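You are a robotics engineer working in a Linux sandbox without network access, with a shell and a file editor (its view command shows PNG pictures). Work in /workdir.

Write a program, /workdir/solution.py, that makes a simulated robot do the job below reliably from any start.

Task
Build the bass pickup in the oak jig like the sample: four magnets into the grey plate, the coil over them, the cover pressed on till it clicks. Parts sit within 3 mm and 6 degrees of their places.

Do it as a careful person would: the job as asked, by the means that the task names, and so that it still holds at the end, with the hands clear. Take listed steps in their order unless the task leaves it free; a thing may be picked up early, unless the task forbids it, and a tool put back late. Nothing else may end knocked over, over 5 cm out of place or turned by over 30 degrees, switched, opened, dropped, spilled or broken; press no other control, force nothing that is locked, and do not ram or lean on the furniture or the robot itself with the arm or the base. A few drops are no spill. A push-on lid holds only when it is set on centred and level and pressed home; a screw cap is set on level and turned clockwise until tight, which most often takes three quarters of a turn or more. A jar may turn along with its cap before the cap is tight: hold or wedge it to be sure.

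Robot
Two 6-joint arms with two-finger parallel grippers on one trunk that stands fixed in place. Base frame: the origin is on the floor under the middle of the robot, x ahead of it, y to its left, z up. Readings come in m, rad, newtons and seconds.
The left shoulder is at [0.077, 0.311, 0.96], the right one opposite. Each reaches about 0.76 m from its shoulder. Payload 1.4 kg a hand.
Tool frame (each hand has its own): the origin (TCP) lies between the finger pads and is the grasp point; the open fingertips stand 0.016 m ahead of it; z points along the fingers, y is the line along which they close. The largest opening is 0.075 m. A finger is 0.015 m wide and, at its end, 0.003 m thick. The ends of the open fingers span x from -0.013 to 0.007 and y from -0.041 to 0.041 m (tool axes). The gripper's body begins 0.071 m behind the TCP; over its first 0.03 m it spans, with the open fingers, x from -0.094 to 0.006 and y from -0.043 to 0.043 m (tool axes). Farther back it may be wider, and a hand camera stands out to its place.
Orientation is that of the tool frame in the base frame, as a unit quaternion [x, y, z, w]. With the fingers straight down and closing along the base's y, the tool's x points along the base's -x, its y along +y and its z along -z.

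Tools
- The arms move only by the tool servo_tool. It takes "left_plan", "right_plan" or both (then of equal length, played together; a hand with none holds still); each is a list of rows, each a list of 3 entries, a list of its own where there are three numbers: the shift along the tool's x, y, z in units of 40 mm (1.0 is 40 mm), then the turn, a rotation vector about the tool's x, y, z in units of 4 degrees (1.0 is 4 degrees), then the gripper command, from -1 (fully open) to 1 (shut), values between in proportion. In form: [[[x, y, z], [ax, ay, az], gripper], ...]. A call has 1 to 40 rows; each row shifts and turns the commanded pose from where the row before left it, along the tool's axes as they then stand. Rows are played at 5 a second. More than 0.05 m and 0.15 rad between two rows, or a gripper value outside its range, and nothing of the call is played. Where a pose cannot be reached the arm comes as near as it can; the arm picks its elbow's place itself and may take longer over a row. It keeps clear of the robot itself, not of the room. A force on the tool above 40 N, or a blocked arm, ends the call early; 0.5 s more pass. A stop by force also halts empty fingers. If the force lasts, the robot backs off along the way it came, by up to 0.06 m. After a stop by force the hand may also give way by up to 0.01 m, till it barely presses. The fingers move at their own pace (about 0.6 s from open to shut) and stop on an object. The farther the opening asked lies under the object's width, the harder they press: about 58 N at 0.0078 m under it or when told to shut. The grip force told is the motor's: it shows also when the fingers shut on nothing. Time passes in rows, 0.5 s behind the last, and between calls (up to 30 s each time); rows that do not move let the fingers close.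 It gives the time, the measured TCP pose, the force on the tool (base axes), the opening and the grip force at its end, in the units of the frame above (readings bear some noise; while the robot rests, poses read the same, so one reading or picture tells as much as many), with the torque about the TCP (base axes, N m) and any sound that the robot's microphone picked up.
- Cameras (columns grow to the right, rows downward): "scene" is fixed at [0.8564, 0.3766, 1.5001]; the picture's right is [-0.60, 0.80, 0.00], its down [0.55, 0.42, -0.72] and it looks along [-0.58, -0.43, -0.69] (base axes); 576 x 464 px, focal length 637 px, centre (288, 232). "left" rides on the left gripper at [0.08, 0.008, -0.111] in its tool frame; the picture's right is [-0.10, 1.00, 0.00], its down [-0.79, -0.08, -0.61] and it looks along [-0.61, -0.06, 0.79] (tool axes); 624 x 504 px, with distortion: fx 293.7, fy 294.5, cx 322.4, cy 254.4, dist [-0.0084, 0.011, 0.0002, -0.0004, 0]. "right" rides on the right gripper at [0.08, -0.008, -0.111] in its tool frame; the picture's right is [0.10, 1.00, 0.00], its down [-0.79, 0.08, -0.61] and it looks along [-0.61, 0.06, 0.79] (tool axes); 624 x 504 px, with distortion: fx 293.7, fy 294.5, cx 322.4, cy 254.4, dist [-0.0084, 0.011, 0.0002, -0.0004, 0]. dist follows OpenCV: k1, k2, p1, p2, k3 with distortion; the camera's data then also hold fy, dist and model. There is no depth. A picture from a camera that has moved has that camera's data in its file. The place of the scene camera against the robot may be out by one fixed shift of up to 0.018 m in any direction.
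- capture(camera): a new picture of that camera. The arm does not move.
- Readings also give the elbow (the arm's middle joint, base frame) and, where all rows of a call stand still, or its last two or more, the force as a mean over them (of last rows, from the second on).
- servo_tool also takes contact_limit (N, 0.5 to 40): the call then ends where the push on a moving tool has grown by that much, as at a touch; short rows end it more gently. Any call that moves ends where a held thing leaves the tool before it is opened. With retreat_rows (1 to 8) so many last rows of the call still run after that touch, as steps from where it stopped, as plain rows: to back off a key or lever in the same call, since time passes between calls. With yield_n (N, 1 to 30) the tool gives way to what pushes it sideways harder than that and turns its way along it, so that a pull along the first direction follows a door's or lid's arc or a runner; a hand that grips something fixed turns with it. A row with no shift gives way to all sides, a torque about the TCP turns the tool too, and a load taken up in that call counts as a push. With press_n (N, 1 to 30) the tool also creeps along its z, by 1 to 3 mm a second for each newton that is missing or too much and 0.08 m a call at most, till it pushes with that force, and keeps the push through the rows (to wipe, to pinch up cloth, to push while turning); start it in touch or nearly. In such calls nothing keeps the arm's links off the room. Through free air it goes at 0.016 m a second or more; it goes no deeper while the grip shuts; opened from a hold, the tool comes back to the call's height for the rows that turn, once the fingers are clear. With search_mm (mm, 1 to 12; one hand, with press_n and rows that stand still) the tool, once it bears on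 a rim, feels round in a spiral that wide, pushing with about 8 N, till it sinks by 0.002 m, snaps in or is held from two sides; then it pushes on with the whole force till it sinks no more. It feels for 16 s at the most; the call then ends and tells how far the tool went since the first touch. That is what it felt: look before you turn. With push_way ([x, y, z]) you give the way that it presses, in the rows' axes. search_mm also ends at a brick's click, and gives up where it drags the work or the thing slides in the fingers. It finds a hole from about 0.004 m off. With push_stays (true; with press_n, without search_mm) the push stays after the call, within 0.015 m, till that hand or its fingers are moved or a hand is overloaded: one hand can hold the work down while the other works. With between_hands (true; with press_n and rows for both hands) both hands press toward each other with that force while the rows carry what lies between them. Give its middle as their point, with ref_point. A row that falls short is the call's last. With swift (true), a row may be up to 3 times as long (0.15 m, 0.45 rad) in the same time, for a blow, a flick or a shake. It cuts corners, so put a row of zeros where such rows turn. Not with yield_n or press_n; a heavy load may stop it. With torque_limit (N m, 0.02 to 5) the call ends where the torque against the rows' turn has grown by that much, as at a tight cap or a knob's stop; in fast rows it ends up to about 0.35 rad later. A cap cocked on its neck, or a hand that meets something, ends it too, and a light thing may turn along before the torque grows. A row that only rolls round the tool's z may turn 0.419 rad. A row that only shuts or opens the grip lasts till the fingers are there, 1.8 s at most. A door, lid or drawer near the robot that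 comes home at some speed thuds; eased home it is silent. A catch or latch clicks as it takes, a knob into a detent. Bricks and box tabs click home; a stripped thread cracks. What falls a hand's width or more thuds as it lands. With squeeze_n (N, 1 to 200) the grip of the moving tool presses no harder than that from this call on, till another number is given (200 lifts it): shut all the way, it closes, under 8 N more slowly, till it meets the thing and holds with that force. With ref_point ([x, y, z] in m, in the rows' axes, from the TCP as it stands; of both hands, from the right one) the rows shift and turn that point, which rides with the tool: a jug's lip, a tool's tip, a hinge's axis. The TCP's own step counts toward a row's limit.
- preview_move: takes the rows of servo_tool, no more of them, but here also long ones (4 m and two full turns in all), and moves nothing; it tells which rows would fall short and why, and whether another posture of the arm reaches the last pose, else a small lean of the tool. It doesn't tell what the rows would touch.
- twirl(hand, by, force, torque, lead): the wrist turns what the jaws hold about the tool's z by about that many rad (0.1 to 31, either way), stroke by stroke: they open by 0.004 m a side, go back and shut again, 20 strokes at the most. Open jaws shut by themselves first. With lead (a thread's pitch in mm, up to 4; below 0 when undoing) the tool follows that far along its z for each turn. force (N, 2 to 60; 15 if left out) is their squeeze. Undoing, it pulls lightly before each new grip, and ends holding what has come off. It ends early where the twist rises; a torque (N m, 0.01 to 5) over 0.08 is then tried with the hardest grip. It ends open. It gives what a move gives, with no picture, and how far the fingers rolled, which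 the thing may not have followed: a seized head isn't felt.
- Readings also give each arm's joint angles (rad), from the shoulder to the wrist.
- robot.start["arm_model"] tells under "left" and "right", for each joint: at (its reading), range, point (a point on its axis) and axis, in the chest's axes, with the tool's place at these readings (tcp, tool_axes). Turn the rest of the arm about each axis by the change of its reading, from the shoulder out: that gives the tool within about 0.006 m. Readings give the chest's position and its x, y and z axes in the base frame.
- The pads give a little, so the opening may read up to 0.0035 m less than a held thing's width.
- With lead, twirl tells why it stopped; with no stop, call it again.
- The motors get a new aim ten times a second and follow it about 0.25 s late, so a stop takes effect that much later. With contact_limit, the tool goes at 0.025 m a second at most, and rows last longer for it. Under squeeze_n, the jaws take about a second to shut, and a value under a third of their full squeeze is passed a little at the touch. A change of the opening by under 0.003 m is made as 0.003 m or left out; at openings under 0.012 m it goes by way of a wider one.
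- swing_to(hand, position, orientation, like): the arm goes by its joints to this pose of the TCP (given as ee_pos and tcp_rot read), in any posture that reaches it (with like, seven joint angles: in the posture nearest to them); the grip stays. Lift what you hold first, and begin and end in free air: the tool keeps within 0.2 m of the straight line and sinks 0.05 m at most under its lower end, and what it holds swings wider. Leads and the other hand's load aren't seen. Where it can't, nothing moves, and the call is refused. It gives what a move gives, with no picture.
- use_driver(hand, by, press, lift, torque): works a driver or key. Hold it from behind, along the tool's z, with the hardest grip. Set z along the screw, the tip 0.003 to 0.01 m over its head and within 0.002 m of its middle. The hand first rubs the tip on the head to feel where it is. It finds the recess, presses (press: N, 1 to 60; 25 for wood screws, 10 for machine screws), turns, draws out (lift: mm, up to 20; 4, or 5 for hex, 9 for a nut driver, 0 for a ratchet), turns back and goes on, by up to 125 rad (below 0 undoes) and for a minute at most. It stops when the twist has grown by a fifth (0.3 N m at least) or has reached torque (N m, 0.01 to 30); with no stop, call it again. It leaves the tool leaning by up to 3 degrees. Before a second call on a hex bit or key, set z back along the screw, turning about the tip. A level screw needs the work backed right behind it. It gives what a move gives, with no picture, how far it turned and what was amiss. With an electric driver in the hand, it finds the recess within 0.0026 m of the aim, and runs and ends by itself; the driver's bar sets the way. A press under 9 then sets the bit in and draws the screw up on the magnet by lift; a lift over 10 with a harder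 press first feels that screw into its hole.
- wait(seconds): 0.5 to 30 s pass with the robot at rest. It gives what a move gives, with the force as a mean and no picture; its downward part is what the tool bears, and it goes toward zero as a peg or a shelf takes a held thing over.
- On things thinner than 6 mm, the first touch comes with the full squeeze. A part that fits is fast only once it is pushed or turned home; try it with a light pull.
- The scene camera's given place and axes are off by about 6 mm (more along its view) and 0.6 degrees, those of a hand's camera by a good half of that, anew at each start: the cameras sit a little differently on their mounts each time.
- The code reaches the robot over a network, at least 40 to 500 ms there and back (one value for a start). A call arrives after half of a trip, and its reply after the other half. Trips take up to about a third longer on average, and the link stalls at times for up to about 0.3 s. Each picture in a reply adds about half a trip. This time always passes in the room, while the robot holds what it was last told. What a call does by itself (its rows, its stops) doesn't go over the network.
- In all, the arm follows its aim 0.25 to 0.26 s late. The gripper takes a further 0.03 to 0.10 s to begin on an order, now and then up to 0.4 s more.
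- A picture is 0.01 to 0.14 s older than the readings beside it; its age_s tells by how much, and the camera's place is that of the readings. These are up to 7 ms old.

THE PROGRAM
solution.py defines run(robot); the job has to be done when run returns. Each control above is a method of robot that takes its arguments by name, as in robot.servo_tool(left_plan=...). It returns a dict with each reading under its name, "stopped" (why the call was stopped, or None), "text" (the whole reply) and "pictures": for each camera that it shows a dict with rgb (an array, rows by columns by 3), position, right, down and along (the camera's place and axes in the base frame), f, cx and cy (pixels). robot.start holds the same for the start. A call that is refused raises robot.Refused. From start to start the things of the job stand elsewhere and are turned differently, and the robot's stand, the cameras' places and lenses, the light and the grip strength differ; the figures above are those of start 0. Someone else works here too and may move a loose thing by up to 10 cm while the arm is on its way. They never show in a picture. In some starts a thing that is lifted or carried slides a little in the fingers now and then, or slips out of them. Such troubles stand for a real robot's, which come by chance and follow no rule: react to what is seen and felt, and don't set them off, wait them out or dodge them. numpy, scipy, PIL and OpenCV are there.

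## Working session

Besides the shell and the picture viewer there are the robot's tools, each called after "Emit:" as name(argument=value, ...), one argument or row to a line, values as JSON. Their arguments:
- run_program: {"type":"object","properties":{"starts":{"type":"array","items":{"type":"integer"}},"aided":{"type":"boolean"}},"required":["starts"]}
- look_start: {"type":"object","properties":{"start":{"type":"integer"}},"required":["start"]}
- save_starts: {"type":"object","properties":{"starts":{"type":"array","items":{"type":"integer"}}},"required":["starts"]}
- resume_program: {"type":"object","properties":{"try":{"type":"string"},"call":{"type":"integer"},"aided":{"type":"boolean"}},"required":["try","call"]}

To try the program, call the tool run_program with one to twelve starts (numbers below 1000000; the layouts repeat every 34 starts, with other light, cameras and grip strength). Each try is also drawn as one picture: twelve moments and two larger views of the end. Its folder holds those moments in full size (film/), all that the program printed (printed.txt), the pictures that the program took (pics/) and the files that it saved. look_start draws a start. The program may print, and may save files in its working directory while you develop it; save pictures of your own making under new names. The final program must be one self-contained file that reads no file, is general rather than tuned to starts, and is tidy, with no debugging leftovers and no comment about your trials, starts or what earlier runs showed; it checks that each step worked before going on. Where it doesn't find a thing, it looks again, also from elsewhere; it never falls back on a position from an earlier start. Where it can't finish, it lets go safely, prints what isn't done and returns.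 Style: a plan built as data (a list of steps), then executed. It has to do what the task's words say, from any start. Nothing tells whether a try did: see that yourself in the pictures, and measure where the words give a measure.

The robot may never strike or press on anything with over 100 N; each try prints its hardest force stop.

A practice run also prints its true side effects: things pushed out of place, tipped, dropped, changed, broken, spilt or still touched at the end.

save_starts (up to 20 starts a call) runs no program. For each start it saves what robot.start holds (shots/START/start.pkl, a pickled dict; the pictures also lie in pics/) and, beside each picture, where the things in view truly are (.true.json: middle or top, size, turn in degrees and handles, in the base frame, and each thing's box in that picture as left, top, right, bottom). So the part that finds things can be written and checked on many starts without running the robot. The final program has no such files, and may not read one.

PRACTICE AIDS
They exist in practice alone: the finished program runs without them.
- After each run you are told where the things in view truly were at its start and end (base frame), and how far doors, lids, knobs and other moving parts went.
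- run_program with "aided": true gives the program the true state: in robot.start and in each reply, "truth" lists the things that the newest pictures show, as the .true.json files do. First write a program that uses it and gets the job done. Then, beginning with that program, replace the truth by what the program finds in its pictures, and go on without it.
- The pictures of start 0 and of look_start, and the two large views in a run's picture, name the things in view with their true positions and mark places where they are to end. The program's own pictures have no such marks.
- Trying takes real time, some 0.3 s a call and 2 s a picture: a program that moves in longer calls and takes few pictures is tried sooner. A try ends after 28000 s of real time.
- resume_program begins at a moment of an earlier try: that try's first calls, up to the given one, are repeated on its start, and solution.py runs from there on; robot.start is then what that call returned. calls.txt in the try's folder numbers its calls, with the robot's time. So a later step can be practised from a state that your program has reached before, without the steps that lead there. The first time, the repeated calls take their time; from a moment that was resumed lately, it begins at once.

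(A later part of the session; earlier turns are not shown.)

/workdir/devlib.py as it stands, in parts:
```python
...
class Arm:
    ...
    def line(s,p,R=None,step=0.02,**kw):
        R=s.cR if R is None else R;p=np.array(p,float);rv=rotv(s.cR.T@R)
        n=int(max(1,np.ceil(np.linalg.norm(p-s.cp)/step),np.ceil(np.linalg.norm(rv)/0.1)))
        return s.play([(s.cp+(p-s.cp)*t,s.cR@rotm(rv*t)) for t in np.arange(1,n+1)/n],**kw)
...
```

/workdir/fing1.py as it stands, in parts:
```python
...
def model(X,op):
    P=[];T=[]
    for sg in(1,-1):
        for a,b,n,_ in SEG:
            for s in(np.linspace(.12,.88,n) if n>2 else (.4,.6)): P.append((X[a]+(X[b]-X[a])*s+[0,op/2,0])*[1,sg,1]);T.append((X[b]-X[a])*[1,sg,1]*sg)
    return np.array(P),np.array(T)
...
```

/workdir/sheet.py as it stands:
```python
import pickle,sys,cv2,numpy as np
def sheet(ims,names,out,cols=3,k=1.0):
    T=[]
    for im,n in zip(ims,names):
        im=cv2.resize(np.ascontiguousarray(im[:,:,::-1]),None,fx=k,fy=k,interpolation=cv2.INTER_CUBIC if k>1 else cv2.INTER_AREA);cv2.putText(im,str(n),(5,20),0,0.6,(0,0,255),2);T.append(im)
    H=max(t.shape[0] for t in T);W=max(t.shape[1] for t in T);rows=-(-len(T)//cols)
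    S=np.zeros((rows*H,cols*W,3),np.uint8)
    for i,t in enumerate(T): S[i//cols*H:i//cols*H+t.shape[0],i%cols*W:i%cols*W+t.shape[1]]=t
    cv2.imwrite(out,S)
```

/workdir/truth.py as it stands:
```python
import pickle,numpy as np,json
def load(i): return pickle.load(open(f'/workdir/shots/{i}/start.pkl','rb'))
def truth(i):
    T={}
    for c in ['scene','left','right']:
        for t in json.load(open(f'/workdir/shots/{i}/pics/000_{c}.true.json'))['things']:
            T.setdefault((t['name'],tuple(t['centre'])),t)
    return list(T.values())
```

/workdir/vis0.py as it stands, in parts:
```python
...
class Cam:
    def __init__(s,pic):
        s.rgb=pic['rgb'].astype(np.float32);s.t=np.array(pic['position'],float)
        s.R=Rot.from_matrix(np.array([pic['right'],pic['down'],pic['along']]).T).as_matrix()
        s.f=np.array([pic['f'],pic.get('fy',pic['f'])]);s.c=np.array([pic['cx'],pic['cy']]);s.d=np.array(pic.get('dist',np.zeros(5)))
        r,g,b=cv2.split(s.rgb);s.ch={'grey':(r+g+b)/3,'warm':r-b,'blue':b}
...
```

View /workdir/start0/pics/000_scene.png

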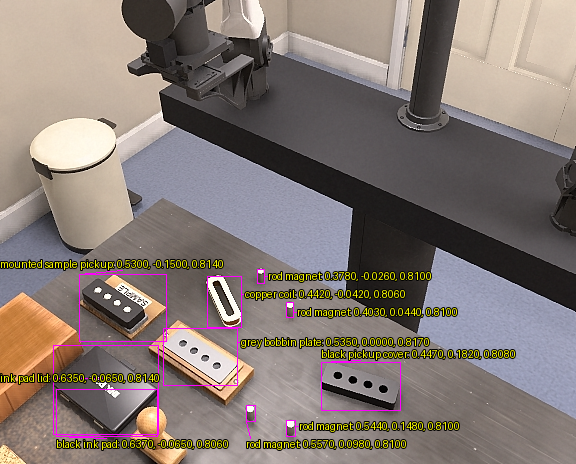

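```bash
cd /workdir; cat cal4.py; cat exp5.py; python3 -c "
from truth import *
for t in truth(0): print({k:v for k,v in t.items() if k not in ('box',)})
"
```

```text
from cal1 import *
G,V=pickle.load(open('cal2.pkl','rb'));P0=pts(G)
def info(v):
    c=Cam(v['pic']);idx,uv,n,cl=v['m']
    def f(x):
        D=rotm(x[:3]);return np.r_[((c.proj(P0[idx],D@v['R'],D@v['t']+x[3:6])-uv)*n).sum(1)+x[6+np.minimum(cl,2)],x[6:9]*10]
    x=np.r_[np.zeros(6),v['b']];r=f(x);Jm=np.array([(f(x+e*1e-6)-r)/1e-6 for e in np.eye(9)]).T
    return np.linalg.inv(Jm.T@Jm)[:6,:6]*(.6**2)
for run in('007_start4','007_start29'):
  st,L,M=pickle.load(open(f'runs/{run}/log.pkl','rb'))
  for h in('left','right'):
    W=[v for v in V if v['run']==run and v['h']==h];k=Kin(st,h);print(run,h,len(W))
    D=[]
    for v in W:
        c=Cam(v['pic']);p=np.array(v['r'][h+'_ee_pos']);q=np.array(v['r'][h+'_joint angles'])[J]
        cq=[m[1] for m in M if m[0]==h and m[4]['time']==v['r']['time']][0]
        pp,RR,Jc=k.fk(q,True)
        # camera twist (rot, shift) per joint
        Tw=np.vstack([Jc[3:],Jc[:3]+np.cross(Jc[3:].T,c.t-pp).T])
        axes=Jc[3:].T
        wrist=pp-RR@np.array([.043,0,.13]);
        grav=np.array([(Jc[:3,j]+np.cross(axes[j],wrist-pp))[2] for j in range(6)])
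        A=[Tw,np.vstack([c.R,np.zeros((3,3))]),np.vstack([np.zeros((3,3)),c.R]),np.vstack([np.zeros((3,3)),np.eye(3)]),
           np.vstack([np.eye(3),np.cross(np.eye(3),c.t-k.pt[0]).T]),Tw*np.sign(q-cq),Tw*grav,Tw*(q-[.7,.7,1.1,1.2,1.57,0])]
        Rt=RJ@v['R'];tt=RJ@v['t']+v['c'];y=np.r_[rotv(Rt@c.R.T),tt-c.t]
        # residual expressed about the plate
        S=np.eye(6);S[3:,:3]=np.cross(np.eye(3),v['c']-tt).T
        B=np.kron(np.eye(2),RJ);C=B@info(v)@B.T+np.diag([.001]*3+[.0003]*3)**2
        D.append(([S@a for a in A],S@y,np.linalg.cholesky(np.linalg.inv(C)).T))
    names=['joint','camrot','camshift','baseshift','baserot','lash','grav','scale'];sig=[.03,.006,.002,.002,.005,.004,.05,.02]
    for use in([0,1,2],[0,1,2,5],[0,1,2,5,6],[0,1,2,3,4,5,6],[0,1,2,5,6,7]):
        pr=np.concatenate([np.full(D[0][0][u].shape[1],1/sig[u]) for u in use])
        As=[np.hstack([d[0][u] for u in use]) for d in D];w=np.ones(len(D))
        for it in range(5):
            x=np.linalg.lstsq(np.vstack([d[2]@a*ww for d,a,ww in zip(D,As,w)]+[np.diag(pr)]),np.concatenate([d[2]@d[1]*ww for d,ww in zip(D,w)]+[0*pr]),rcond=None)[0]
            E=np.array([a@x-d[1] for d,a in zip(D,As)]);w=1/np.sqrt(1+np.array([np.sum((d[2]@e)**2) for d,e in zip(D,E)])/20)
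        print('  ',[names[u] for u in use],'rot deg',(np.degrees(np.median(abs(E[:,:3]),0))*1.48).round(2),'mm',(np.median(abs(E[:,3:]),0)*1480).round(2))
        if use in([0,1,2,5,6],[0,1,2,5,6,7]):
            i=0
            for u in use: n=D[0][0][u].shape[1];print('        ',names[u],(x[i:i+n]*1000).round(1),end='');i+=n
            print()
def run(robot):
    A={h:Arm(robot,h) for h in('left','right')}
    for h,s in(('left',1),('right',-1)):
        A[h].go([.22,.47*s,1.0],ori(0))
    for h,s in(('left',1),('right',-1)):
        a=A[h];a.go([.10,.58*s,.93],ori(60*s,25));
        for op in(75,60,45,30,20,12,0):
            a.line(a.cp,g=1-2*op/75,hold=4);a.snap('f%d'%op)
        a.line(a.cp,g=-1);a.go([.22,.47*s,1.0],ori(0))
    l,r=A['left'],A['right']
    r.go([.36,-.08,.96],ori(0),g=.5,hold=3)
    l.go([.36,.12,.98],ori(-90,-45));l.snap('side1');r.snap('r1')
    l.go([.36,.06,.97],ori(-90,-45));l.snap('side2')
    l.go([.36,.14,.98],ori(-90,-45));r.go([.36,-.08,.96],ori(80));l.snap('side3');r.snap('r3')
    r.go([.36,-.08,.96],ori(80),g=-1,hold=3);l.snap('side4')
    r.go([.36,-.08,.96],ori(-70),g=-1,hold=3);l.snap('side5')
    save(robot)
{'name': 'copper coil', 'centre': [0.442, -0.042, 0.806], 'size': [0.085, 0.025, 0.012], 'yaw': 60.0, 'tilt': 0, 'foot_top_z': [0.8, 0.812]}
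{'name': 'rod magnet', 'centre': [0.544, 0.148, 0.81], 'size': [0.01, 0.01, 0.021], 'yaw': -148.0, 'tilt': 0, 'foot_top_z': [0.8, 0.821]}
{'name': 'rod magnet', 'centre': [0.378, -0.026, 0.81], 'size': [0.01, 0.01, 0.021], 'yaw': 38.0, 'tilt': 0, 'foot_top_z': [0.8, 0.821]}
{'name': 'rod magnet', 'centre': [0.403, 0.044, 0.81], 'size': [0.01, 0.01, 0.021], 'yaw': -91.0, 'tilt': 0, 'foot_top_z': [0.8, 0.821]}
{'name': 'rod magnet', 'centre': [0.557, 0.098, 0.81], 'size': [0.01, 0.01, 0.021], 'yaw': -76.0, 'tilt': 0, 'foot_top_z': [0.8, 0.821]}
{'name': 'black pickup cover', 'centre': [0.447, 0.182, 0.808], 'size': [0.092, 0.031, 0.016], 'yaw': -73.0, 'tilt': 0, 'foot_top_z': [0.8, 0.815]}
{'name': 'mounted sample pickup', 'centre': [0.53, -0.15, 0.814], 'size': [0.104, 0.066, 0.029], 'yaw': -90.0, 'tilt': 0, 'foot_top_z': [0.8, 0.829]}
{'name': 'grey bobbin plate', 'centre': [0.535, 0.0, 0.817], 'size': [0.096, 0.034, 0.007], 'yaw': -90.0, 'tilt': 0, 'foot_top_z': [0.814, 0.821]}
{'name': 'ink pad lid', 'centre': [0.635, -0.065, 0.814], 'handles': [[0.595, -0.065, 0.814]], 'moves': 'turns', 'axis': [0.0, 1.0, 0.0], 'pivot': [0.672, -0.065, 0.809], 'now': -0.0, 'shut_open': [0.0, 115.0]}
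{'name': 'black ink pad', 'centre': [0.637, -0.065, 0.806], 'size': [0.108, 0.074, 0.012], 'yaw': -90.0, 'tilt': 0, 'foot_top_z': [0.8, 0.812]}
```

```bash
cd /workdir; python3 -c "
import pickle
from sheet import sheet
st,L,M=pickle.load(open('runs/004_start4/log.pkl','rb'))
print([(i,l[0],l[1]) for i,l in enumerate(L)])
import json
print(json.dumps(st['arm_model']['right']))
ims=[list(l[3]['pictures'].values())[0]['rgb'] for l in L]
sheet(ims[:24],list(range(24)),'view/a.png',6,.42)
"
```

```text
[(0, 'plate93', 'right'), (1, 'plate88', 'right'), (2, 'plate855', 'right'), (3, 'plate855shut', 'right'), (4, 'plate855_11', 'right'), (5, 'plate855_30', 'right'), (6, 'plate92 -80 20', 'right'), (7, 'plate86 -80 20', 'right'), (8, 'plate86b -80 20', 'right'), (9, 'plate92 90 0', 'right'), (10, 'plate86 90 0', 'right'), (11, 'sample', 'right'), (12, 'cover', 'right'), (13, 'mag', 'right'), (14, 'coil', 'right')]
{"at": [0.41434, 0.06964, 0.0, 1.56224, 1.49802, 1.55823, 0.41521], "range": [[-2.58309, 3.01942], [-1.53589, 2.05949], [0.0, 0.0], [0.03491, 3.05433], [-1.53589, 1.53589], [0.03491, 3.10669], [-2.05949, 2.05949]], "point": [[0.06, -0.3, -0.0409], [0.0783, -0.2919, 0.0], [0.0783, -0.2919, 0.0], [0.0951, -0.2845, 0.2634], [0.3223, -0.1846, 0.3083], [0.3593, -0.1684, 0.2348], [0.3233, -0.1837, 0.199]], "axis": [[0.0, 0.0, 1.0], [-0.4026, 0.9154, 0.0], [0.0, 0.0, 0.0], [-0.4026, 0.9154, 0.0], [-0.4026, 0.9154, 0.0], [-0.9153, -0.4026, -0.0117], [0.0057, 0.0162, -0.9999]], "slides": [false, false, false, false, false, false, false], "tcp": [0.2801, -0.1815, 0.0678], "tool_axes": [[-1.0, 0.0008, -0.0057], [0.0007, 0.9999, 0.0162], [0.0057, 0.0162, -0.9999]]}
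```

View /workdir/view/a.png

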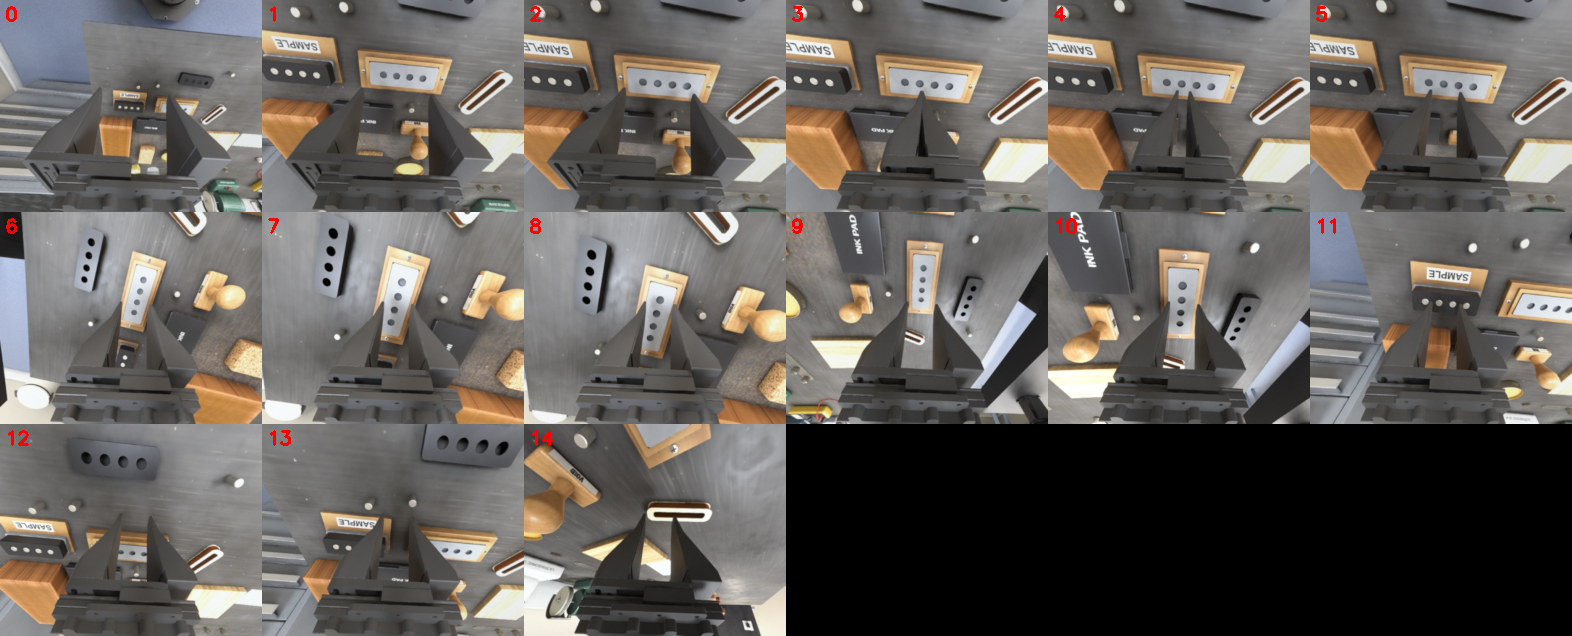

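```bash
cd /workdir; python3 -c "
import pickle
from sheet import sheet
st,L,M=pickle.load(open('runs/004_start4/log.pkl','rb'))
ims=[list(l[3]['pictures'].values())[0]['rgb'] for l in L]
sheet([ims[8][:330,60:],ims[13][:330,60:],ims[14][:330,60:],ims[1][:330,60:]],[8,13,14,1],'view/a.png',2,1.5)
"
```

```text
(no output)
```

View /workdir/view/a.png

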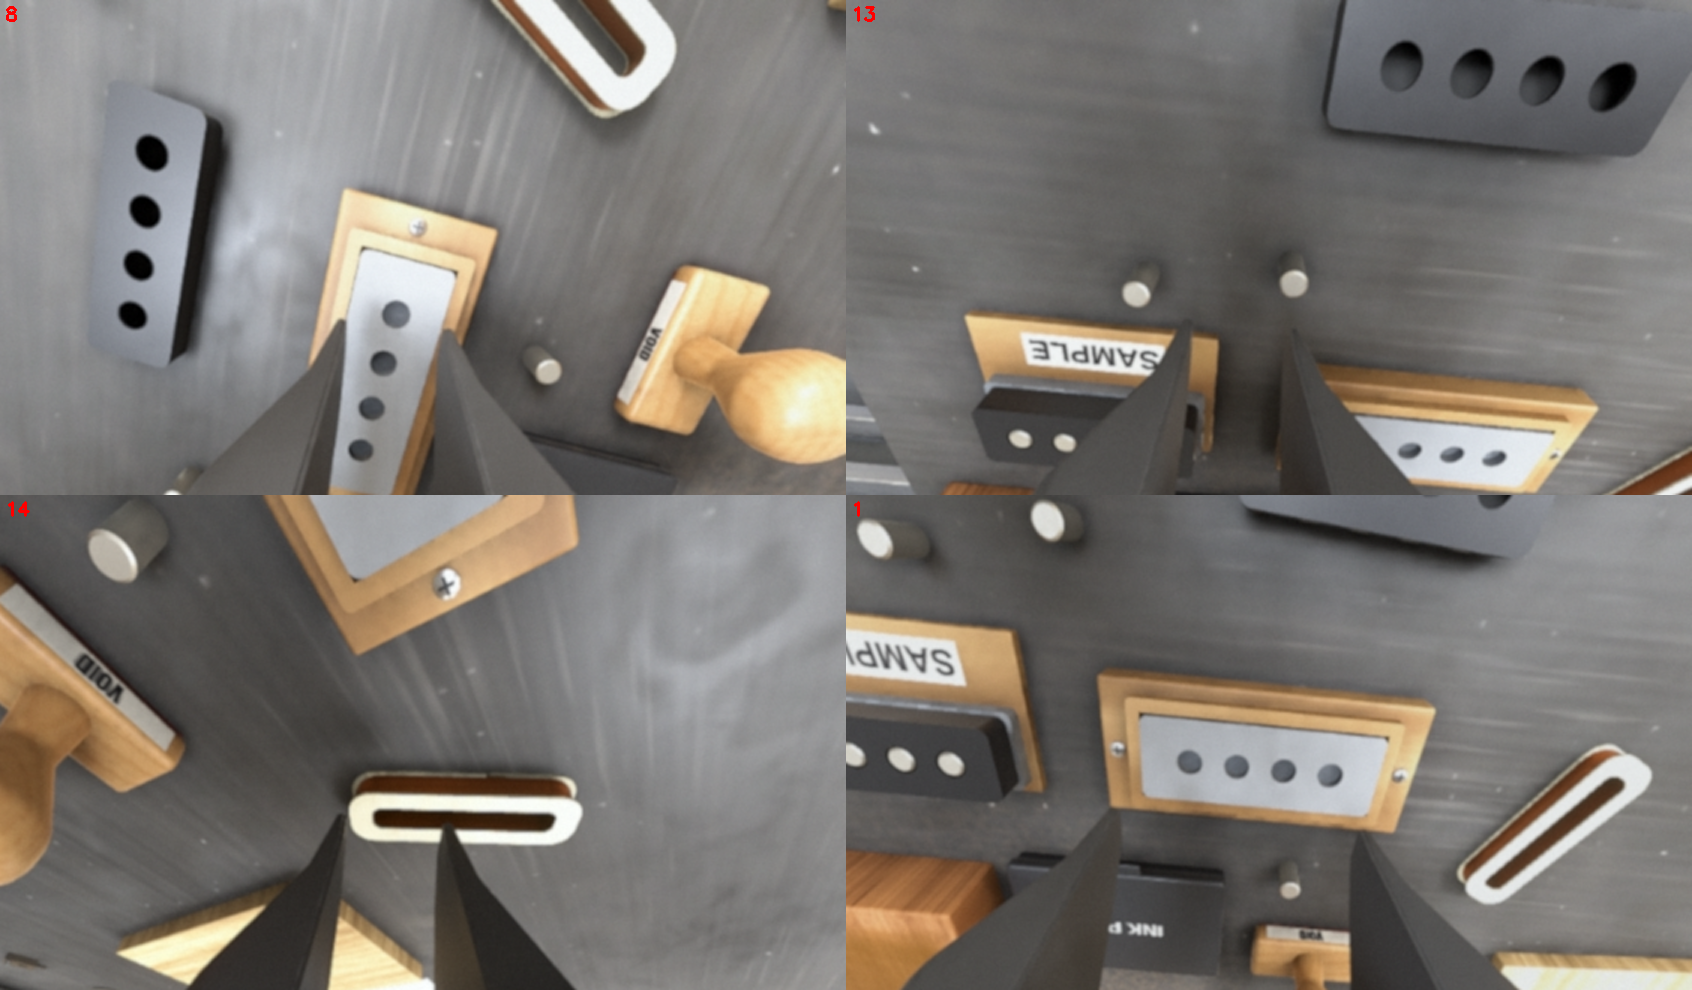

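```bash
mkdir -p /workdir/src && cd /workdir/src && cat > a_geom.py <<'EOF'
"""Builds the bass pickup in its jig: four magnets into the plate, the coil over them, the cover on top.

The arms read their own pose only roughly, so every picture of a hand camera is used twice: to place
the parts and to refine a model of that arm's errors.  Lengths are in metres, angles in radians, poses
are 4 x 4 matrices, and small motions are (turn, shift) six-vectors.
"""
import itertools
from dataclasses import dataclass

import cv2
import numpy as np
from scipy.spatial.transform import Rotation

MM = 0.001
DEG = np.pi / 180
HANDS = ("right", "left")
TABLE = 0.800               # height of the bench top
PLATE = TABLE + 21 * MM     # height of the grey plate's face
PITCH = 19 * MM             # from hole to hole
HOLES = (np.arange(4) - 1.5) * PITCH
HOLE_DEPTH = 5 * MM
WIDE = 75 * MM              # largest opening of the fingers


class Trouble(Exception):
    """A step did not work out."""


# ---------------------------------------------------------------- geometry

def pose(shift=(0, 0, 0), turn=(0, 0, 0)):
    shift, turn = np.broadcast_arrays(np.asarray(shift, float), np.asarray(turn, float))
    out = np.zeros(shift.shape[:-1] + (4, 4))
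    out[..., :3, :3] = Rotation.from_rotvec(turn.reshape(-1, 3).copy()).as_matrix().reshape(turn.shape + (3,))
    out[..., :3, 3] = shift
    out[..., 3, 3] = 1
    return out


def motion(six):
    return pose(six[..., 3:], six[..., :3])


def as_six(frame):
    turn = Rotation.from_matrix(frame[..., :3, :3].reshape(-1, 3, 3)).as_rotvec()
    return np.concatenate([turn.reshape(frame.shape[:-2] + (3,)), frame[..., :3, 3]], -1)


def inverse(frame):
    return np.linalg.inv(frame)


def apply(frame, points):
    return points @ np.swapaxes(frame[..., :3, :3], -1, -2) + frame[..., None, :3, 3]


def skew(vector):
    return np.cross(np.eye(3), vector[..., None, :])


def adjoint(frame):
    """Carries a small motion from the axes of a frame into those of its parent."""
    out = np.zeros(frame.shape[:-2] + (6, 6))
    out[..., :3, :3] = out[..., 3:, 3:] = frame[..., :3, :3]
    out[..., 3:, :3] = skew(frame[..., :3, 3]) @ frame[..., :3, :3]
    return out


def level(place, yaw=0.0):
    return pose(place, np.multiply.outer(yaw, (0, 0, 1)))


def raised(frame, height):
    return pose(np.multiply.outer(height, (0, 0, 1))) @ frame


def yaw_of(frame):
    return np.arctan2(frame[..., 1, 0], frame[..., 0, 0])


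def pointing_down(lean=0.0, tilt=0.0):
    """Tool axes over a level thing: leaning about the closing line (camera on top), tilted across it."""
    return (pose(turn=np.multiply.outer(tilt, (1, 0, 0))) @ np.diag([-1.0, 1, -1, 1])
            @ pose(turn=np.multiply.outer(lean, (0, 1, 0))))


def between(start, end, share):
    return start @ motion(np.multiply.outer(share, as_six(inverse(start) @ end)))


class Chain:
    """The nominal kinematics of one arm."""

    USED = [0, 1, 3, 4, 5, 6]

    def __init__(self, model, origin):
        self.zero = np.array(model["at"])[self.USED]
        self.low, self.high = np.array(model["range"])[self.USED].T
        axes = np.array(model["axis"])[self.USED]
        axes /= np.linalg.norm(axes, axis=1, keepdims=True)
        self.points = np.array(model["point"])[self.USED] + origin
        self.screws = np.c_[axes, np.cross(self.points, axes)]
        self.spins = np.zeros((6, 4, 4))
        self.spins[:, :3, :3], self.spins[:, :3, 3] = skew(axes), self.screws[:, 3:]
        self.tool = pose(np.array(model["tcp"]) + origin,
                         Rotation.from_matrix(np.array(model["tool_axes"]).T).as_rotvec())

    def links(self, joints):
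        """How each link has moved from where the model gives it."""
        angle = (joints - self.zero)[..., None, None]
        own = np.eye(4) + np.sin(angle) * self.spins + (1 - np.cos(angle)) * (self.spins @ self.spins)
        return np.stack(list(itertools.accumulate(np.moveaxis(own, -3, 0), np.matmul)), -3)

    def forward(self, joints):
        return self.links(joints)[..., -1, :, :] @ self.tool

    def jacobian(self, joints):
        """The tool's pose, and its motion in its own axes for a turn of each joint."""
        links = self.links(joints)
        tool = links[..., -1, :, :] @ self.tool
        columns = adjoint(inverse(tool)[..., None, :, :] @ links) @ self.screws[..., None]
        return tool, np.swapaxes(columns[..., 0], -1, -2)

    def solve(self, target, joints=None):
        """Joint angles for a pose, elbow up; NaN where it is out of reach."""
        if joints is None:
            wrist = apply(target, np.array([[-0.043, 0, -0.13]]))[..., 0, :2] - self.points[0, :2]
            bearing = np.arctan2(wrist[..., 1], wrist[..., 0])
            roll = (bearing - np.arctan2(-target[..., 0, 1], target[..., 1, 1]) + np.pi) % (2 * np.pi) - np.pi
            joints = np.stack(np.broadcast_arrays(bearing, 0.8, 1.5, 0.9, np.pi / 2, roll), -1)
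        for _ in range(25):
            tool, slope = self.jacobian(joints)
            miss = as_six(inverse(tool) @ target)
            if np.abs(miss).max() < 1e-6:
                break
            back = np.swapaxes(slope, -1, -2)
            step = np.linalg.solve(back @ slope + 1e-6 * np.eye(6), back @ miss[..., None])[..., 0]
            joints = joints + step / np.maximum(1, np.abs(step).max(-1, keepdims=True) / 0.4)
        return np.where(np.abs(miss).max(-1, keepdims=True) < 1e-4, joints, np.nan)

    def room(self, joints):
        """How far the worst joint is from its end; a nearly straight elbow counts as an end."""
        low = np.maximum(self.low, [-9, -9, 0.62, -9, 0.5, -9])
        high = np.minimum(self.high, [9, 9, 9, 9, 2.64, 9])
        return np.nan_to_num(np.minimum(joints - low, high - joints).min(-1), nan=-1.0)

EOF
cat > b_vision.py <<'EOF'

# ---------------------------------------------------------------- shapes and pictures

GREY, BLUE, WARM = range(3)


@dataclass
class Edge:
    """A line of points where a colour channel steps; sign is that of the step along the normals."""
    points: np.ndarray
    normals: np.ndarray
    channel: int
    sign: int
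    facing: int = 0         # 1: seen only from the side that the normal points to, -1: only from the other


def rounded(length, width, radius, z=0.0, x=0.0, step=3 * MM):
    """Points and outward normals round a level rectangle with round corners."""
    points, normals = [], []
    half = np.array([length, width]) / 2 - radius
    for quarter, corner in enumerate(half * [[1, 1], [-1, 1], [-1, -1], [1, -1]]):
        count = max(4, int(2 * radius / step)) if radius > 3.5 * MM else 0
        for angle in (quarter + (np.arange(count) + 0.5) / max(count, 1)) * np.pi / 2:
            normals.append([np.cos(angle), np.sin(angle)])
            points.append(corner)
        normal = np.array([-np.sin(quarter * np.pi / 2), np.cos(quarter * np.pi / 2)])
        side = 2 * half[quarter % 2]
        count = int(side / step)
        for run in (np.arange(count) + 0.5) / max(count, 1) * side:
            normals.append(normal)
            points.append(corner + run * np.array([-normal[1], normal[0]]))
    normals = np.pad(normals, ((0, 0), (0, 1)))
    return np.pad(points, ((0, 0), (0, 1))) + radius * normals + [x, 0, z], normals


def circles(diameter, places):
    rings = [rounded(diameter, diameter, diameter / 2, x=x) for x in places]
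    return np.vstack([ring[0] for ring in rings]), np.vstack([ring[1] for ring in rings])


class Shape:
    """A kind of thing.  Its frame lies in the middle of its top, x along its length, z up."""

    def __init__(self, name, size, corner, edges):
        self.name, self.size = name, np.array(size)
        self.round = size[0] == size[1]
        counts = [len(edge.points) for edge in edges]
        self.points = np.vstack([edge.points for edge in edges])
        self.normals = np.vstack([edge.normals for edge in edges])
        self.channel, self.sign, self.facing, self.line = np.repeat(
            [(edge.channel, edge.sign, edge.facing, i) for i, edge in enumerate(edges)], counts, axis=0).T
        self.shell = np.vstack([rounded(size[0], size[1], corner, z)[0] for z in (0, -size[2])])


JIG = Shape("jig", (130 * MM, 56 * MM, 21 * MM), 3 * MM, [
    Edge(*circles(10.2 * MM, HOLES), GREY, 1),
    Edge(*rounded(96 * MM, 34 * MM, 3 * MM), BLUE, -1),
    Edge(*rounded(130 * MM, 56 * MM, 3 * MM, -7.4 * MM, step=4 * MM), WARM, -1, -1),
    Edge(*rounded(130 * MM, 56 * MM, 3 * MM, -20 * MM, step=4 * MM), WARM, -1, 1)])
MAGNET = Shape("magnet", (9.5 * MM, 9.5 * MM, 21 * MM), 4.75 * MM, [
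    Edge(*circles(9.0 * MM, [0]), GREY, -1)])
COIL = Shape("coil", (85 * MM, 25 * MM, 12 * MM), 10 * MM, [
    Edge(*rounded(85 * MM, 25 * MM, 10 * MM), BLUE, -1),
    Edge(*rounded(68 * MM, 11 * MM, 4 * MM), BLUE, 1)])
COVER = Shape("cover", (92 * MM, 31 * MM, 15.5 * MM), 4 * MM, [
    Edge(*circles(10.4 * MM, HOLES), GREY, 1)])

# Corners of one finger in the tool frame with the hand shut, and the lines that its camera sees of it.
FINGER = np.array([[6.15, 2.65, 15.86], [6.41, 7.43, -11.91], [6.85, 26.95, -59.9],
                   [4.81, 0.22, 16.39], [-8.83, -0.31, 11.37], [-44.02, 1.76, -28.8]]) * MM
FINGER_LINES = ((0, 1, 8), (1, 2, 16), (3, 0, 2), (4, 3, 3), (5, 4, 16))
FINGER_ROOT = np.array([[7, 0, -66], [7, 38, -66], [-60, 0, -60], [-60, 30, -60]]) * MM
PALM_ROW = 365              # below this row a hand camera sees only its own gripper


def fingers(opening):
    """The outline of both fingers as the camera on that hand sees it."""
    points, normals = [], []
    for side, (a, b, count) in itertools.product((1, -1), FINGER_LINES):
        start, end = (FINGER[[a, b]] + [0, opening / 2, 0]) * [1, side, 1]
        share = np.linspace(0.12, 0.88, count) if count > 2 else np.array([0.4, 0.6])
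        normal = side * np.cross(end - start, start - [0.08, 0, -0.111])
        points.append(start + np.outer(share, end - start))
        normals.append(np.tile(normal / np.linalg.norm(normal), (count, 1)))
    return Shape("fingers", (WIDE, WIDE / 2, WIDE), 0, [Edge(np.vstack(points), np.vstack(normals), BLUE, 1)])


@dataclass
class Sighting:
    """A shape fitted in a picture.  Moving it by a small motion m misfits by slope @ m + misfit."""
    pose: np.ndarray        # in the camera's frame
    slope: np.ndarray
    misfit: np.ndarray
    seen: float             # share of the outline that was in view
    found: float            # share of that which showed where it should


class Picture:
    """One camera picture with its lens.  All points are given in the camera's frame."""

    def __init__(self, data):
        self.rgb = data["rgb"]
        red, green, blue = cv2.split(self.rgb.astype(np.float32))
        self.channels = ((red + green + blue) / 3, blue, red - blue)
        self.focal = np.array([data["f"], data.get("fy", data["f"])])
        self.centre = np.array([data["cx"], data["cy"]])
        self.bend = np.array(data.get("dist", np.zeros(5)))
        axes = np.array([data["right"], data["down"], data["along"]]).T
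        self.told = pose(data["position"], Rotation.from_matrix(axes).as_rotvec())
        self.blocked = np.zeros(self.rgb.shape[:2], np.uint8)

    def project(self, points):
        depth = np.maximum(points[..., 2], 0.01)
        x, y = points[..., 0] / depth, points[..., 1] / depth
        k1, k2, p1, p2, k3 = self.bend
        r2 = np.minimum(x * x + y * y, 4)
        gain = 1 + r2 * (k1 + r2 * (k2 + r2 * k3))
        return np.stack([x * gain + 2 * p1 * x * y + p2 * (r2 + 2 * x * x),
                         y * gain + 2 * p2 * x * y + p1 * (r2 + 2 * y * y)], -1) * self.focal + self.centre

    @staticmethod
    def sample(image, pixels, outside=0, blend=cv2.INTER_LINEAR):
        flat = pixels.reshape(-1, pixels.shape[-2], 2).astype(np.float32)
        return cv2.remap(image, flat, None, blend, borderValue=outside).reshape(pixels.shape[:-1] + image.shape[2:])

    def hidden(self, solids, margin=2):
        """A mask of what is blocked anyway and of what these convex solids cover."""
        mask = np.zeros_like(self.blocked)
        for solid in solids:
            cv2.fillConvexPoly(mask, cv2.convexHull(np.round(self.project(solid)).astype(np.int32)), 1)
        mask[:2] = mask[-2:] = mask[:, :2] = mask[:, -2:] = 1
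        return self.blocked | cv2.dilate(mask, cv2.getStructuringElement(cv2.MORPH_ELLIPSE, (2 * margin + 1,) * 2))

    def outline(self, shape, frame, mask):
        """Pixels and pixel normals of a shape's edge points, which of them face the camera and which are in view."""
        points = apply(frame, shape.points)
        normals = shape.normals @ frame[:3, :3].T
        along = np.cross(points if shape.name == "fingers" else frame[:3, 2], normals)
        pixels = self.project(points)
        run = self.project(points + 1e-4 * along) - pixels
        across = run[:, ::-1] * [1, -1] / np.maximum(np.linalg.norm(run, axis=1, keepdims=True), 1e-12)
        across *= np.sign(np.sum((self.project(points + 1e-4 * normals) - pixels) * across, 1, keepdims=True))
        facing = shape.facing * np.sum(points * normals, 1) <= 0
        return pixels, across, facing, facing & (self.sample(mask, pixels, 1, cv2.INTER_NEAREST) == 0)

    def steps(self, shape, pixels, across, reach, either):
        """How far along each normal the expected step lies, and its height."""
        run = np.arange(-reach - 1.5, reach + 1.51, 0.5)
        strip = (pixels[:, None] + run[:, None] * across[:, None]
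                 + np.multiply.outer([-1, 0, 1], across[:, None, ::-1] * [1, -1]))
        profile = np.zeros(strip.shape[1:3])
        for channel in set(shape.channel):
            own = shape.channel == channel
            profile[own] = self.sample(self.channels[channel], strip[:, own], 0, cv2.INTER_CUBIC).mean(0)
        rise = (profile[:, 4:] + profile[:, 3:-1] - profile[:, 1:-3] - profile[:, :-4]) / 3 * shape.sign[:, None]
        rise = np.abs(rise) if either else rise
        peak = (rise[:, 1:-1] >= rise[:, :-2]) & (rise[:, 1:-1] >= rise[:, 2:])
        best = (rise[:, 1:-1] * peak * np.exp(-0.5 * (run[3:-3] / reach) ** 2)).argmax(1)
        rows = np.arange(len(best))
        before, top, after = (rise[rows, best + i] for i in range(3))
        offset = run[best + 3] + 0.5 * np.clip(0.5 * (before - after) / np.minimum(before - 2 * top + after, -1e-6), -1, 1)
        return offset, top * peak[rows, best]

    def fit(self, shape, frame, doubt, mask, reach=4.0, faint=4.0, either=False):
        """Fits a shape's outline, starting from a pose that is good to about `doubt` (a six-vector)."""
        lines = np.eye(shape.line.max() + 1)[shape.line]
        nudges = motion(1e-5 * np.eye(6))
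        start, widths = frame, np.zeros(lines.shape[1])
        for span in np.geomspace(reach, 1.5, 4):
            pixels, across, facing, visible = self.outline(shape, frame, mask)
            offset, height = self.steps(shape, pixels, across, np.ceil(span), either)
            used = visible & (height > faint)
            if used.sum() < 6:
                return Sighting(start, np.zeros((6, 6)), np.zeros(6), visible.sum() / facing.sum(), 0.0)
            moved = self.project(apply(frame @ nudges, shape.points))
            slope = np.c_[np.sum((moved - pixels) * across, -1).T / 1e-5, lines][used]
            firm = 1 / np.r_[doubt, np.full(len(widths), 0.4)]
            strayed = np.r_[as_six(inverse(start) @ frame), 0 * widths]
            change = np.r_[np.zeros(6), widths]
            for scale in span * np.array([1, 0.5, 0.3, 0.2, 0.2]):
                weight = 1 / np.hypot(1, (slope @ change - offset[used]) / scale) / max(0.45, span / 3)
                change = np.linalg.lstsq(np.vstack([slope * weight[:, None], np.diag(firm)]),
                                         np.r_[offset[used] * weight, -strayed * firm], rcond=None)[0]
            frame, widths = frame @ motion(change[:6]), change[6:]
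        misfit = slope @ change - offset[used]
        system = np.vstack([np.c_[slope[:, 6:], slope[:, :6], misfit] * weight[:, None],
                            np.c_[np.diag(firm[6:]), np.zeros((len(widths), 6)), widths * firm[6:]]])
        reduced = np.linalg.qr(system, mode="r")[len(widths):len(widths) + 6, len(widths):]
        return Sighting(frame, reduced[:, :6], reduced[:, 6], visible.sum() / facing.sum(),
                        np.sum(np.abs(misfit) < 0.6) / visible.sum())

    def search(self, shape, frame, half, yaws, mask, scales=(1.0,), cell=1.25 * MM):
        """Slides a shape's top outline over the plane of `frame`; gives (score, pose, scale), best first."""
        pad = int(0.6 * shape.size[0] / cell) + 3
        xs, ys = (np.arange(-n, n + 1) * cell for n in np.round(np.array(half) / cell).astype(int) + pad)
        pixels = self.project(apply(frame, np.stack(np.broadcast_arrays(xs, ys[:, None], 0.0), -1)))
        free = 1 - self.sample(mask, pixels, 1, cv2.INTER_NEAREST).astype(np.float32)
        if not free.any():
            return []
        slopes = {}
        for channel in set(shape.channel) - {WARM}:
            flat = cv2.GaussianBlur(np.log(self.sample(self.channels[channel], pixels) + 20), (0, 0), 0.8)
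            dx, dy = cv2.Sobel(flat, -1, 1, 0) / 8, cv2.Sobel(flat, -1, 0, 1) / 8
            size = np.hypot(dx, dy)
            for way in range(16):
                cosine = (dx * np.cos(way * np.pi / 8) + dy * np.sin(way * np.pi / 8)) / (size + 1e-6)
                slopes[channel, way] = (cosine ** 3 * size / (size + 0.025) * free).astype(np.float32)
        top = np.flatnonzero(shape.points[:, 2] == 0)
        best = np.zeros((len(ys) - 2 * pad, len(xs) - 2 * pad), np.float32)
        choice = np.zeros(best.shape, int)
        options = list(itertools.product(yaws, scales))
        for index, (yaw, scale) in enumerate(options):
            turn = level((0, 0, 0), yaw)
            cells = np.round(apply(turn, shape.points[top])[:, :2] * scale / cell).astype(int) + pad
            normals = apply(turn, shape.normals[top]) * shape.sign[top, None]
            ways = np.round(np.arctan2(normals[:, 1], normals[:, 0]) * 8 / np.pi).astype(int) % 16
            total, count = np.zeros_like(best), np.zeros_like(best)
            for (column, row), way, channel in zip(cells, ways, shape.channel[top]):
                window = np.s_[row:row + best.shape[0], column:column + best.shape[1]]
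                total += slopes[channel, way][window]
                count += free[window]
            total /= np.maximum(count, 0.7 * len(top))
            choice[total > best] = index
            best = np.maximum(best, total)
        peaks = np.argwhere((best > 0.25) & (best == cv2.dilate(best, np.ones((9, 9)))))
        found = [(best[row, column], frame @ level((xs[column + pad], ys[row + pad], 0), options[choice[row, column]][0]),
                  options[choice[row, column]][1]) for row, column in peaks]
        return sorted(found, key=lambda entry: -entry[0])

EOF
cat > c_world.py <<'EOF'

# ---------------------------------------------------------------- what is known of the arms and the parts

class Calibration:
    """How the true pose of one hand follows from its joint readings."""

    # Joint zeros, sag of the three lifting joints, play in the joints, the arm's foot, the tool's seat.
    ZERO, SAG, PLAY, FOOT, SEAT = np.s_[0:6], np.s_[6:9], np.s_[9:15], np.s_[15:21], np.s_[21:27]
    USUAL = np.r_[np.zeros(6), -0.015, -0.06, -0.08, np.array([2.8, 1.1, 0, 0, 1.6, 0]) * 1e-3, np.zeros(12)]
    DOUBT = np.r_[[0.04] * 6, 0.02, 0.035, 0.05, [0.001] * 6, [0.004] * 3, [2 * MM] * 3, [0.005] * 3, [1.5 * MM] * 3]

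    def __init__(self, chain, mount):
        self.chain = chain
        self.mount = mount      # the camera in the tool frame
        self.errors = self.USUAL.copy()

    def levers(self, joints):
        """How much the wrist rises for a turn of each lifting joint."""
        tool, slope = self.chain.jacobian(joints)
        moves = adjoint(pose((0.043, 0, 0.13))) @ slope
        return (tool[..., None, 2, :3] @ moves[..., 3:, 1:4])[..., 0, :]

    def bent(self, joints, pull):
        change = self.errors[self.ZERO] + self.errors[self.PLAY] * pull + 0 * joints
        change[..., 1:4] += self.errors[self.SAG] * self.levers(joints)
        return change

    def foot(self):
        origin = pose(self.chain.points[0])
        return origin @ motion(self.errors[self.FOOT]) @ inverse(origin)

    def tool(self, joints, pull=0.0):
        return self.foot() @ self.chain.forward(joints + self.bent(joints, pull)) @ motion(self.errors[self.SEAT])

    def slope(self, joints, pull):
        """The tool's motion in its own axes for a change of each error."""
        tool, turns = self.chain.jacobian(joints + self.bent(joints, pull))
        return np.concatenate([turns, turns[..., 1:4] * self.levers(joints)[..., None, :], turns * pull[..., None, :],
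                               adjoint(inverse(tool) @ pose(self.chain.points[0])), np.eye(6) + 0 * turns], -1)

    def joints(self, tool, near=None, pull=0.0):
        """The readings at which the tool truly has this pose; NaN where it is out of reach."""
        true = self.chain.solve(inverse(self.foot()) @ tool @ inverse(motion(self.errors[self.SEAT])), near)
        known = np.nan_to_num(true)
        return true - self.bent(known - self.bent(known, pull), pull)


class Thing:
    """Something that rests level on the bench."""

    def __init__(self, shape, frame):
        self.shape = shape
        self.place = np.array([yaw_of(frame), frame[0, 3], frame[1, 3]])
        self.top = frame[2, 3]

    @property
    def pose(self):
        return level((*self.place[1:], self.top), self.place[0])


class View:
    """A picture of a hand camera, the readings at that time, and the things measured in it."""

    def __init__(self, picture, calibration, joints, pull, loose=1.0):
        self.picture, self.calibration, self.joints, self.pull = picture, calibration, joints, pull
        self.stray = np.zeros(6)    # what the calibration does not explain of this one pose
        self.doubt = loose * np.array([0.0015] * 3 + [0.4 * MM] * 3)
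        self.sightings = {}

    @property
    def tool(self):
        return self.calibration.tool(self.joints, self.pull) @ motion(self.stray)

    @property
    def camera(self):
        return self.tool @ self.calibration.mount


class World:
    """Adjusts the calibrations and the places of the things to all views at once."""

    def __init__(self):
        self.views = []
        self.cost = 0.0

    def adjust(self, rounds=3):
        views = [view for view in self.views if view.sightings]
        arms = list(dict.fromkeys(view.calibration for view in views))
        things = list(dict.fromkeys(thing for view in views for thing in view.sightings))
        blocks = ([(arm, arm.errors, arm.USUAL, arm.DOUBT) for arm in arms]
                  + [(thing, thing.place, thing.place.copy(), [0.01 if thing.shape.round else 1, 1, 1]) for thing in things]
                  + [(view, view.stray, 0, view.doubt) for view in views])
        ends = np.cumsum([0] + [len(block[1]) for block in blocks])
        span = {block[0]: np.arange(a, b) for block, a, b in zip(blocks, ends, ends[1:])}
        firm = 1 / np.concatenate([block[3] for block in blocks] or [[]])
        for _ in range(rounds if views else 0):
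            strayed = np.concatenate([values - usual for _, values, usual, _ in blocks]) * firm
            matrix, pressure, cost = np.diag(firm ** 2), strayed * firm, strayed @ strayed
            for arm in arms:
                own = [view for view in views if view.calibration is arm]
                joints, pull, stray = (np.array(part) for part in zip(*((v.joints, v.pull, v.stray) for v in own)))
                tools, slopes = arm.tool(joints, pull) @ motion(stray), arm.slope(joints, pull)
                index, seen, sights = zip(*((i, *entry) for i, v in enumerate(own) for entry in v.sightings.items()))
                places = np.array([(*thing.place, thing.top) for thing in seen])
                in_tool = inverse(tools[list(index)]) @ level(places[:, 1:], places[:, 0])
                misses = as_six(inverse(arm.mount @ np.array([sight.pose for sight in sights])) @ in_tool)
                for i, thing, sight, miss, by_tool, frame in zip(index, seen, sights, misses, -adjoint(inverse(in_tool)),
                                                                 level((0, 0, 0), -places[:, 0])):
                    rows = sight.slope @ np.c_[by_tool @ slopes[i], adjoint(frame)[:, 2:5], by_tool]
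                    misfit = sight.slope @ miss + sight.misfit
                    columns = np.r_[span[arm], span[thing], span[own[i]]]
                    matrix[np.ix_(columns, columns)] += rows.T @ rows
                    pressure[columns] += rows.T @ misfit
                    cost += misfit @ misfit
            step = -np.linalg.solve(matrix, pressure)
            self.cost = cost + step @ pressure
            for owner, values, _, _ in blocks:
                values += step[span[owner]]
            if np.abs(step).max() < 0.002:
                break

    def accept(self, view, thing, sighting, limit=40.0):
        """Takes a sighting in, unless it contradicts the others."""
        if view not in self.views:
            self.views.append(view)
        before, place = self.cost, thing.place.copy()
        view.sightings[thing] = sighting
        self.adjust(5)
        if self.cost < before + limit:
            return True
        del view.sightings[thing]
        view.stray[:], thing.place[:], self.cost = 0, place, before
        self.adjust(5)
        return False

EOF
cd /workdir; cat > t1.py <<'EOF'
exec(''.join(open('src/'+f).read() for f in ('a_geom.py','b_vision.py','c_world.py')))
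import pickle,time
from truth import *
np.set_printoptions(precision=2,suppress=True,linewidth=200)
st=load(0);ch=Chain(st['arm_model']['right'],np.array(st['chest position']))
q=np.array(st['right_joint angles'])[Chain.USED];print(ch.forward(q),st['right_ee_pos'])
T=level((.535,0,.83),np.radians(np.arange(-120,121,20)))@pointing_down(.4)
t=time.time();Q=ch.solve(T);print(time.time()-t,Q,ch.room(Q))
for s in (JIG,MAGNET,COIL,COVER): print(s.name,len(s.points),s.points.min(0)*1000,s.points.max(0)*1000)
import fing1 if False else None
EOF
sed -i '$d' t1.py; python3 t1.py; python3 -c "
import pickle,numpy as np
X,E,MM=pickle.load(open('fing.pkl','rb'))
from scipy.spatial.transform import Rotation as R
for h in MM: print(h,R.from_matrix(MM[h][0]).as_rotvec(),MM[h][1])
"
```

```text
[[-1.   -0.    0.    0.3 ]
 [-0.    1.    0.01 -0.15]
 [-0.    0.01 -1.    1.03]
 [ 0.    0.    0.    1.  ]] [0.2973, -0.1512, 1.0281]
0.004425764083862305 [[0.46 0.84 1.39 0.58 1.35 2.59]
 [0.41 0.97 1.12 0.82 1.24 2.19]
 [0.38 1.28 0.52 1.26 1.18 1.79]
 [ nan  nan  nan  nan  nan  nan]
 [ nan  nan  nan  nan  nan  nan]
 [ nan  nan  nan  nan  nan  nan]
 [ nan  nan  nan  nan  nan  nan]
 [ nan  nan  nan  nan  nan  nan]
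 [ nan  nan  nan  nan  nan  nan]
 [ nan  nan  nan  nan  nan  nan]
 [ nan  nan  nan  nan  nan  nan]
 [ nan  nan  nan  nan  nan  nan]
 [ nan  nan  nan  nan  nan  nan]] [-0.53 -0.13 -0.1  -1.   -1.   -1.   -1.   -1.   -1.   -1.   -1.   -1.   -1.  ]
jig 314 [-65. -28. -20.] [65. 28.  0.]
magnet 16 [-4.41 -4.41  0.  ] [4.41 4.41 0.  ]
coil 124 [-42.5 -12.5   0. ] [42.5 12.5  0. ]
cover 64 [-33.6  -5.1   0. ] [33.6  5.1  0. ]
left [-0.49650377 -0.54710372  1.60200999] [ 0.08050163  0.00784763 -0.11132932]
right [-0.53376935 -0.48351508  1.4156852 ] [ 0.08025396 -0.00781752 -0.11121698]
```

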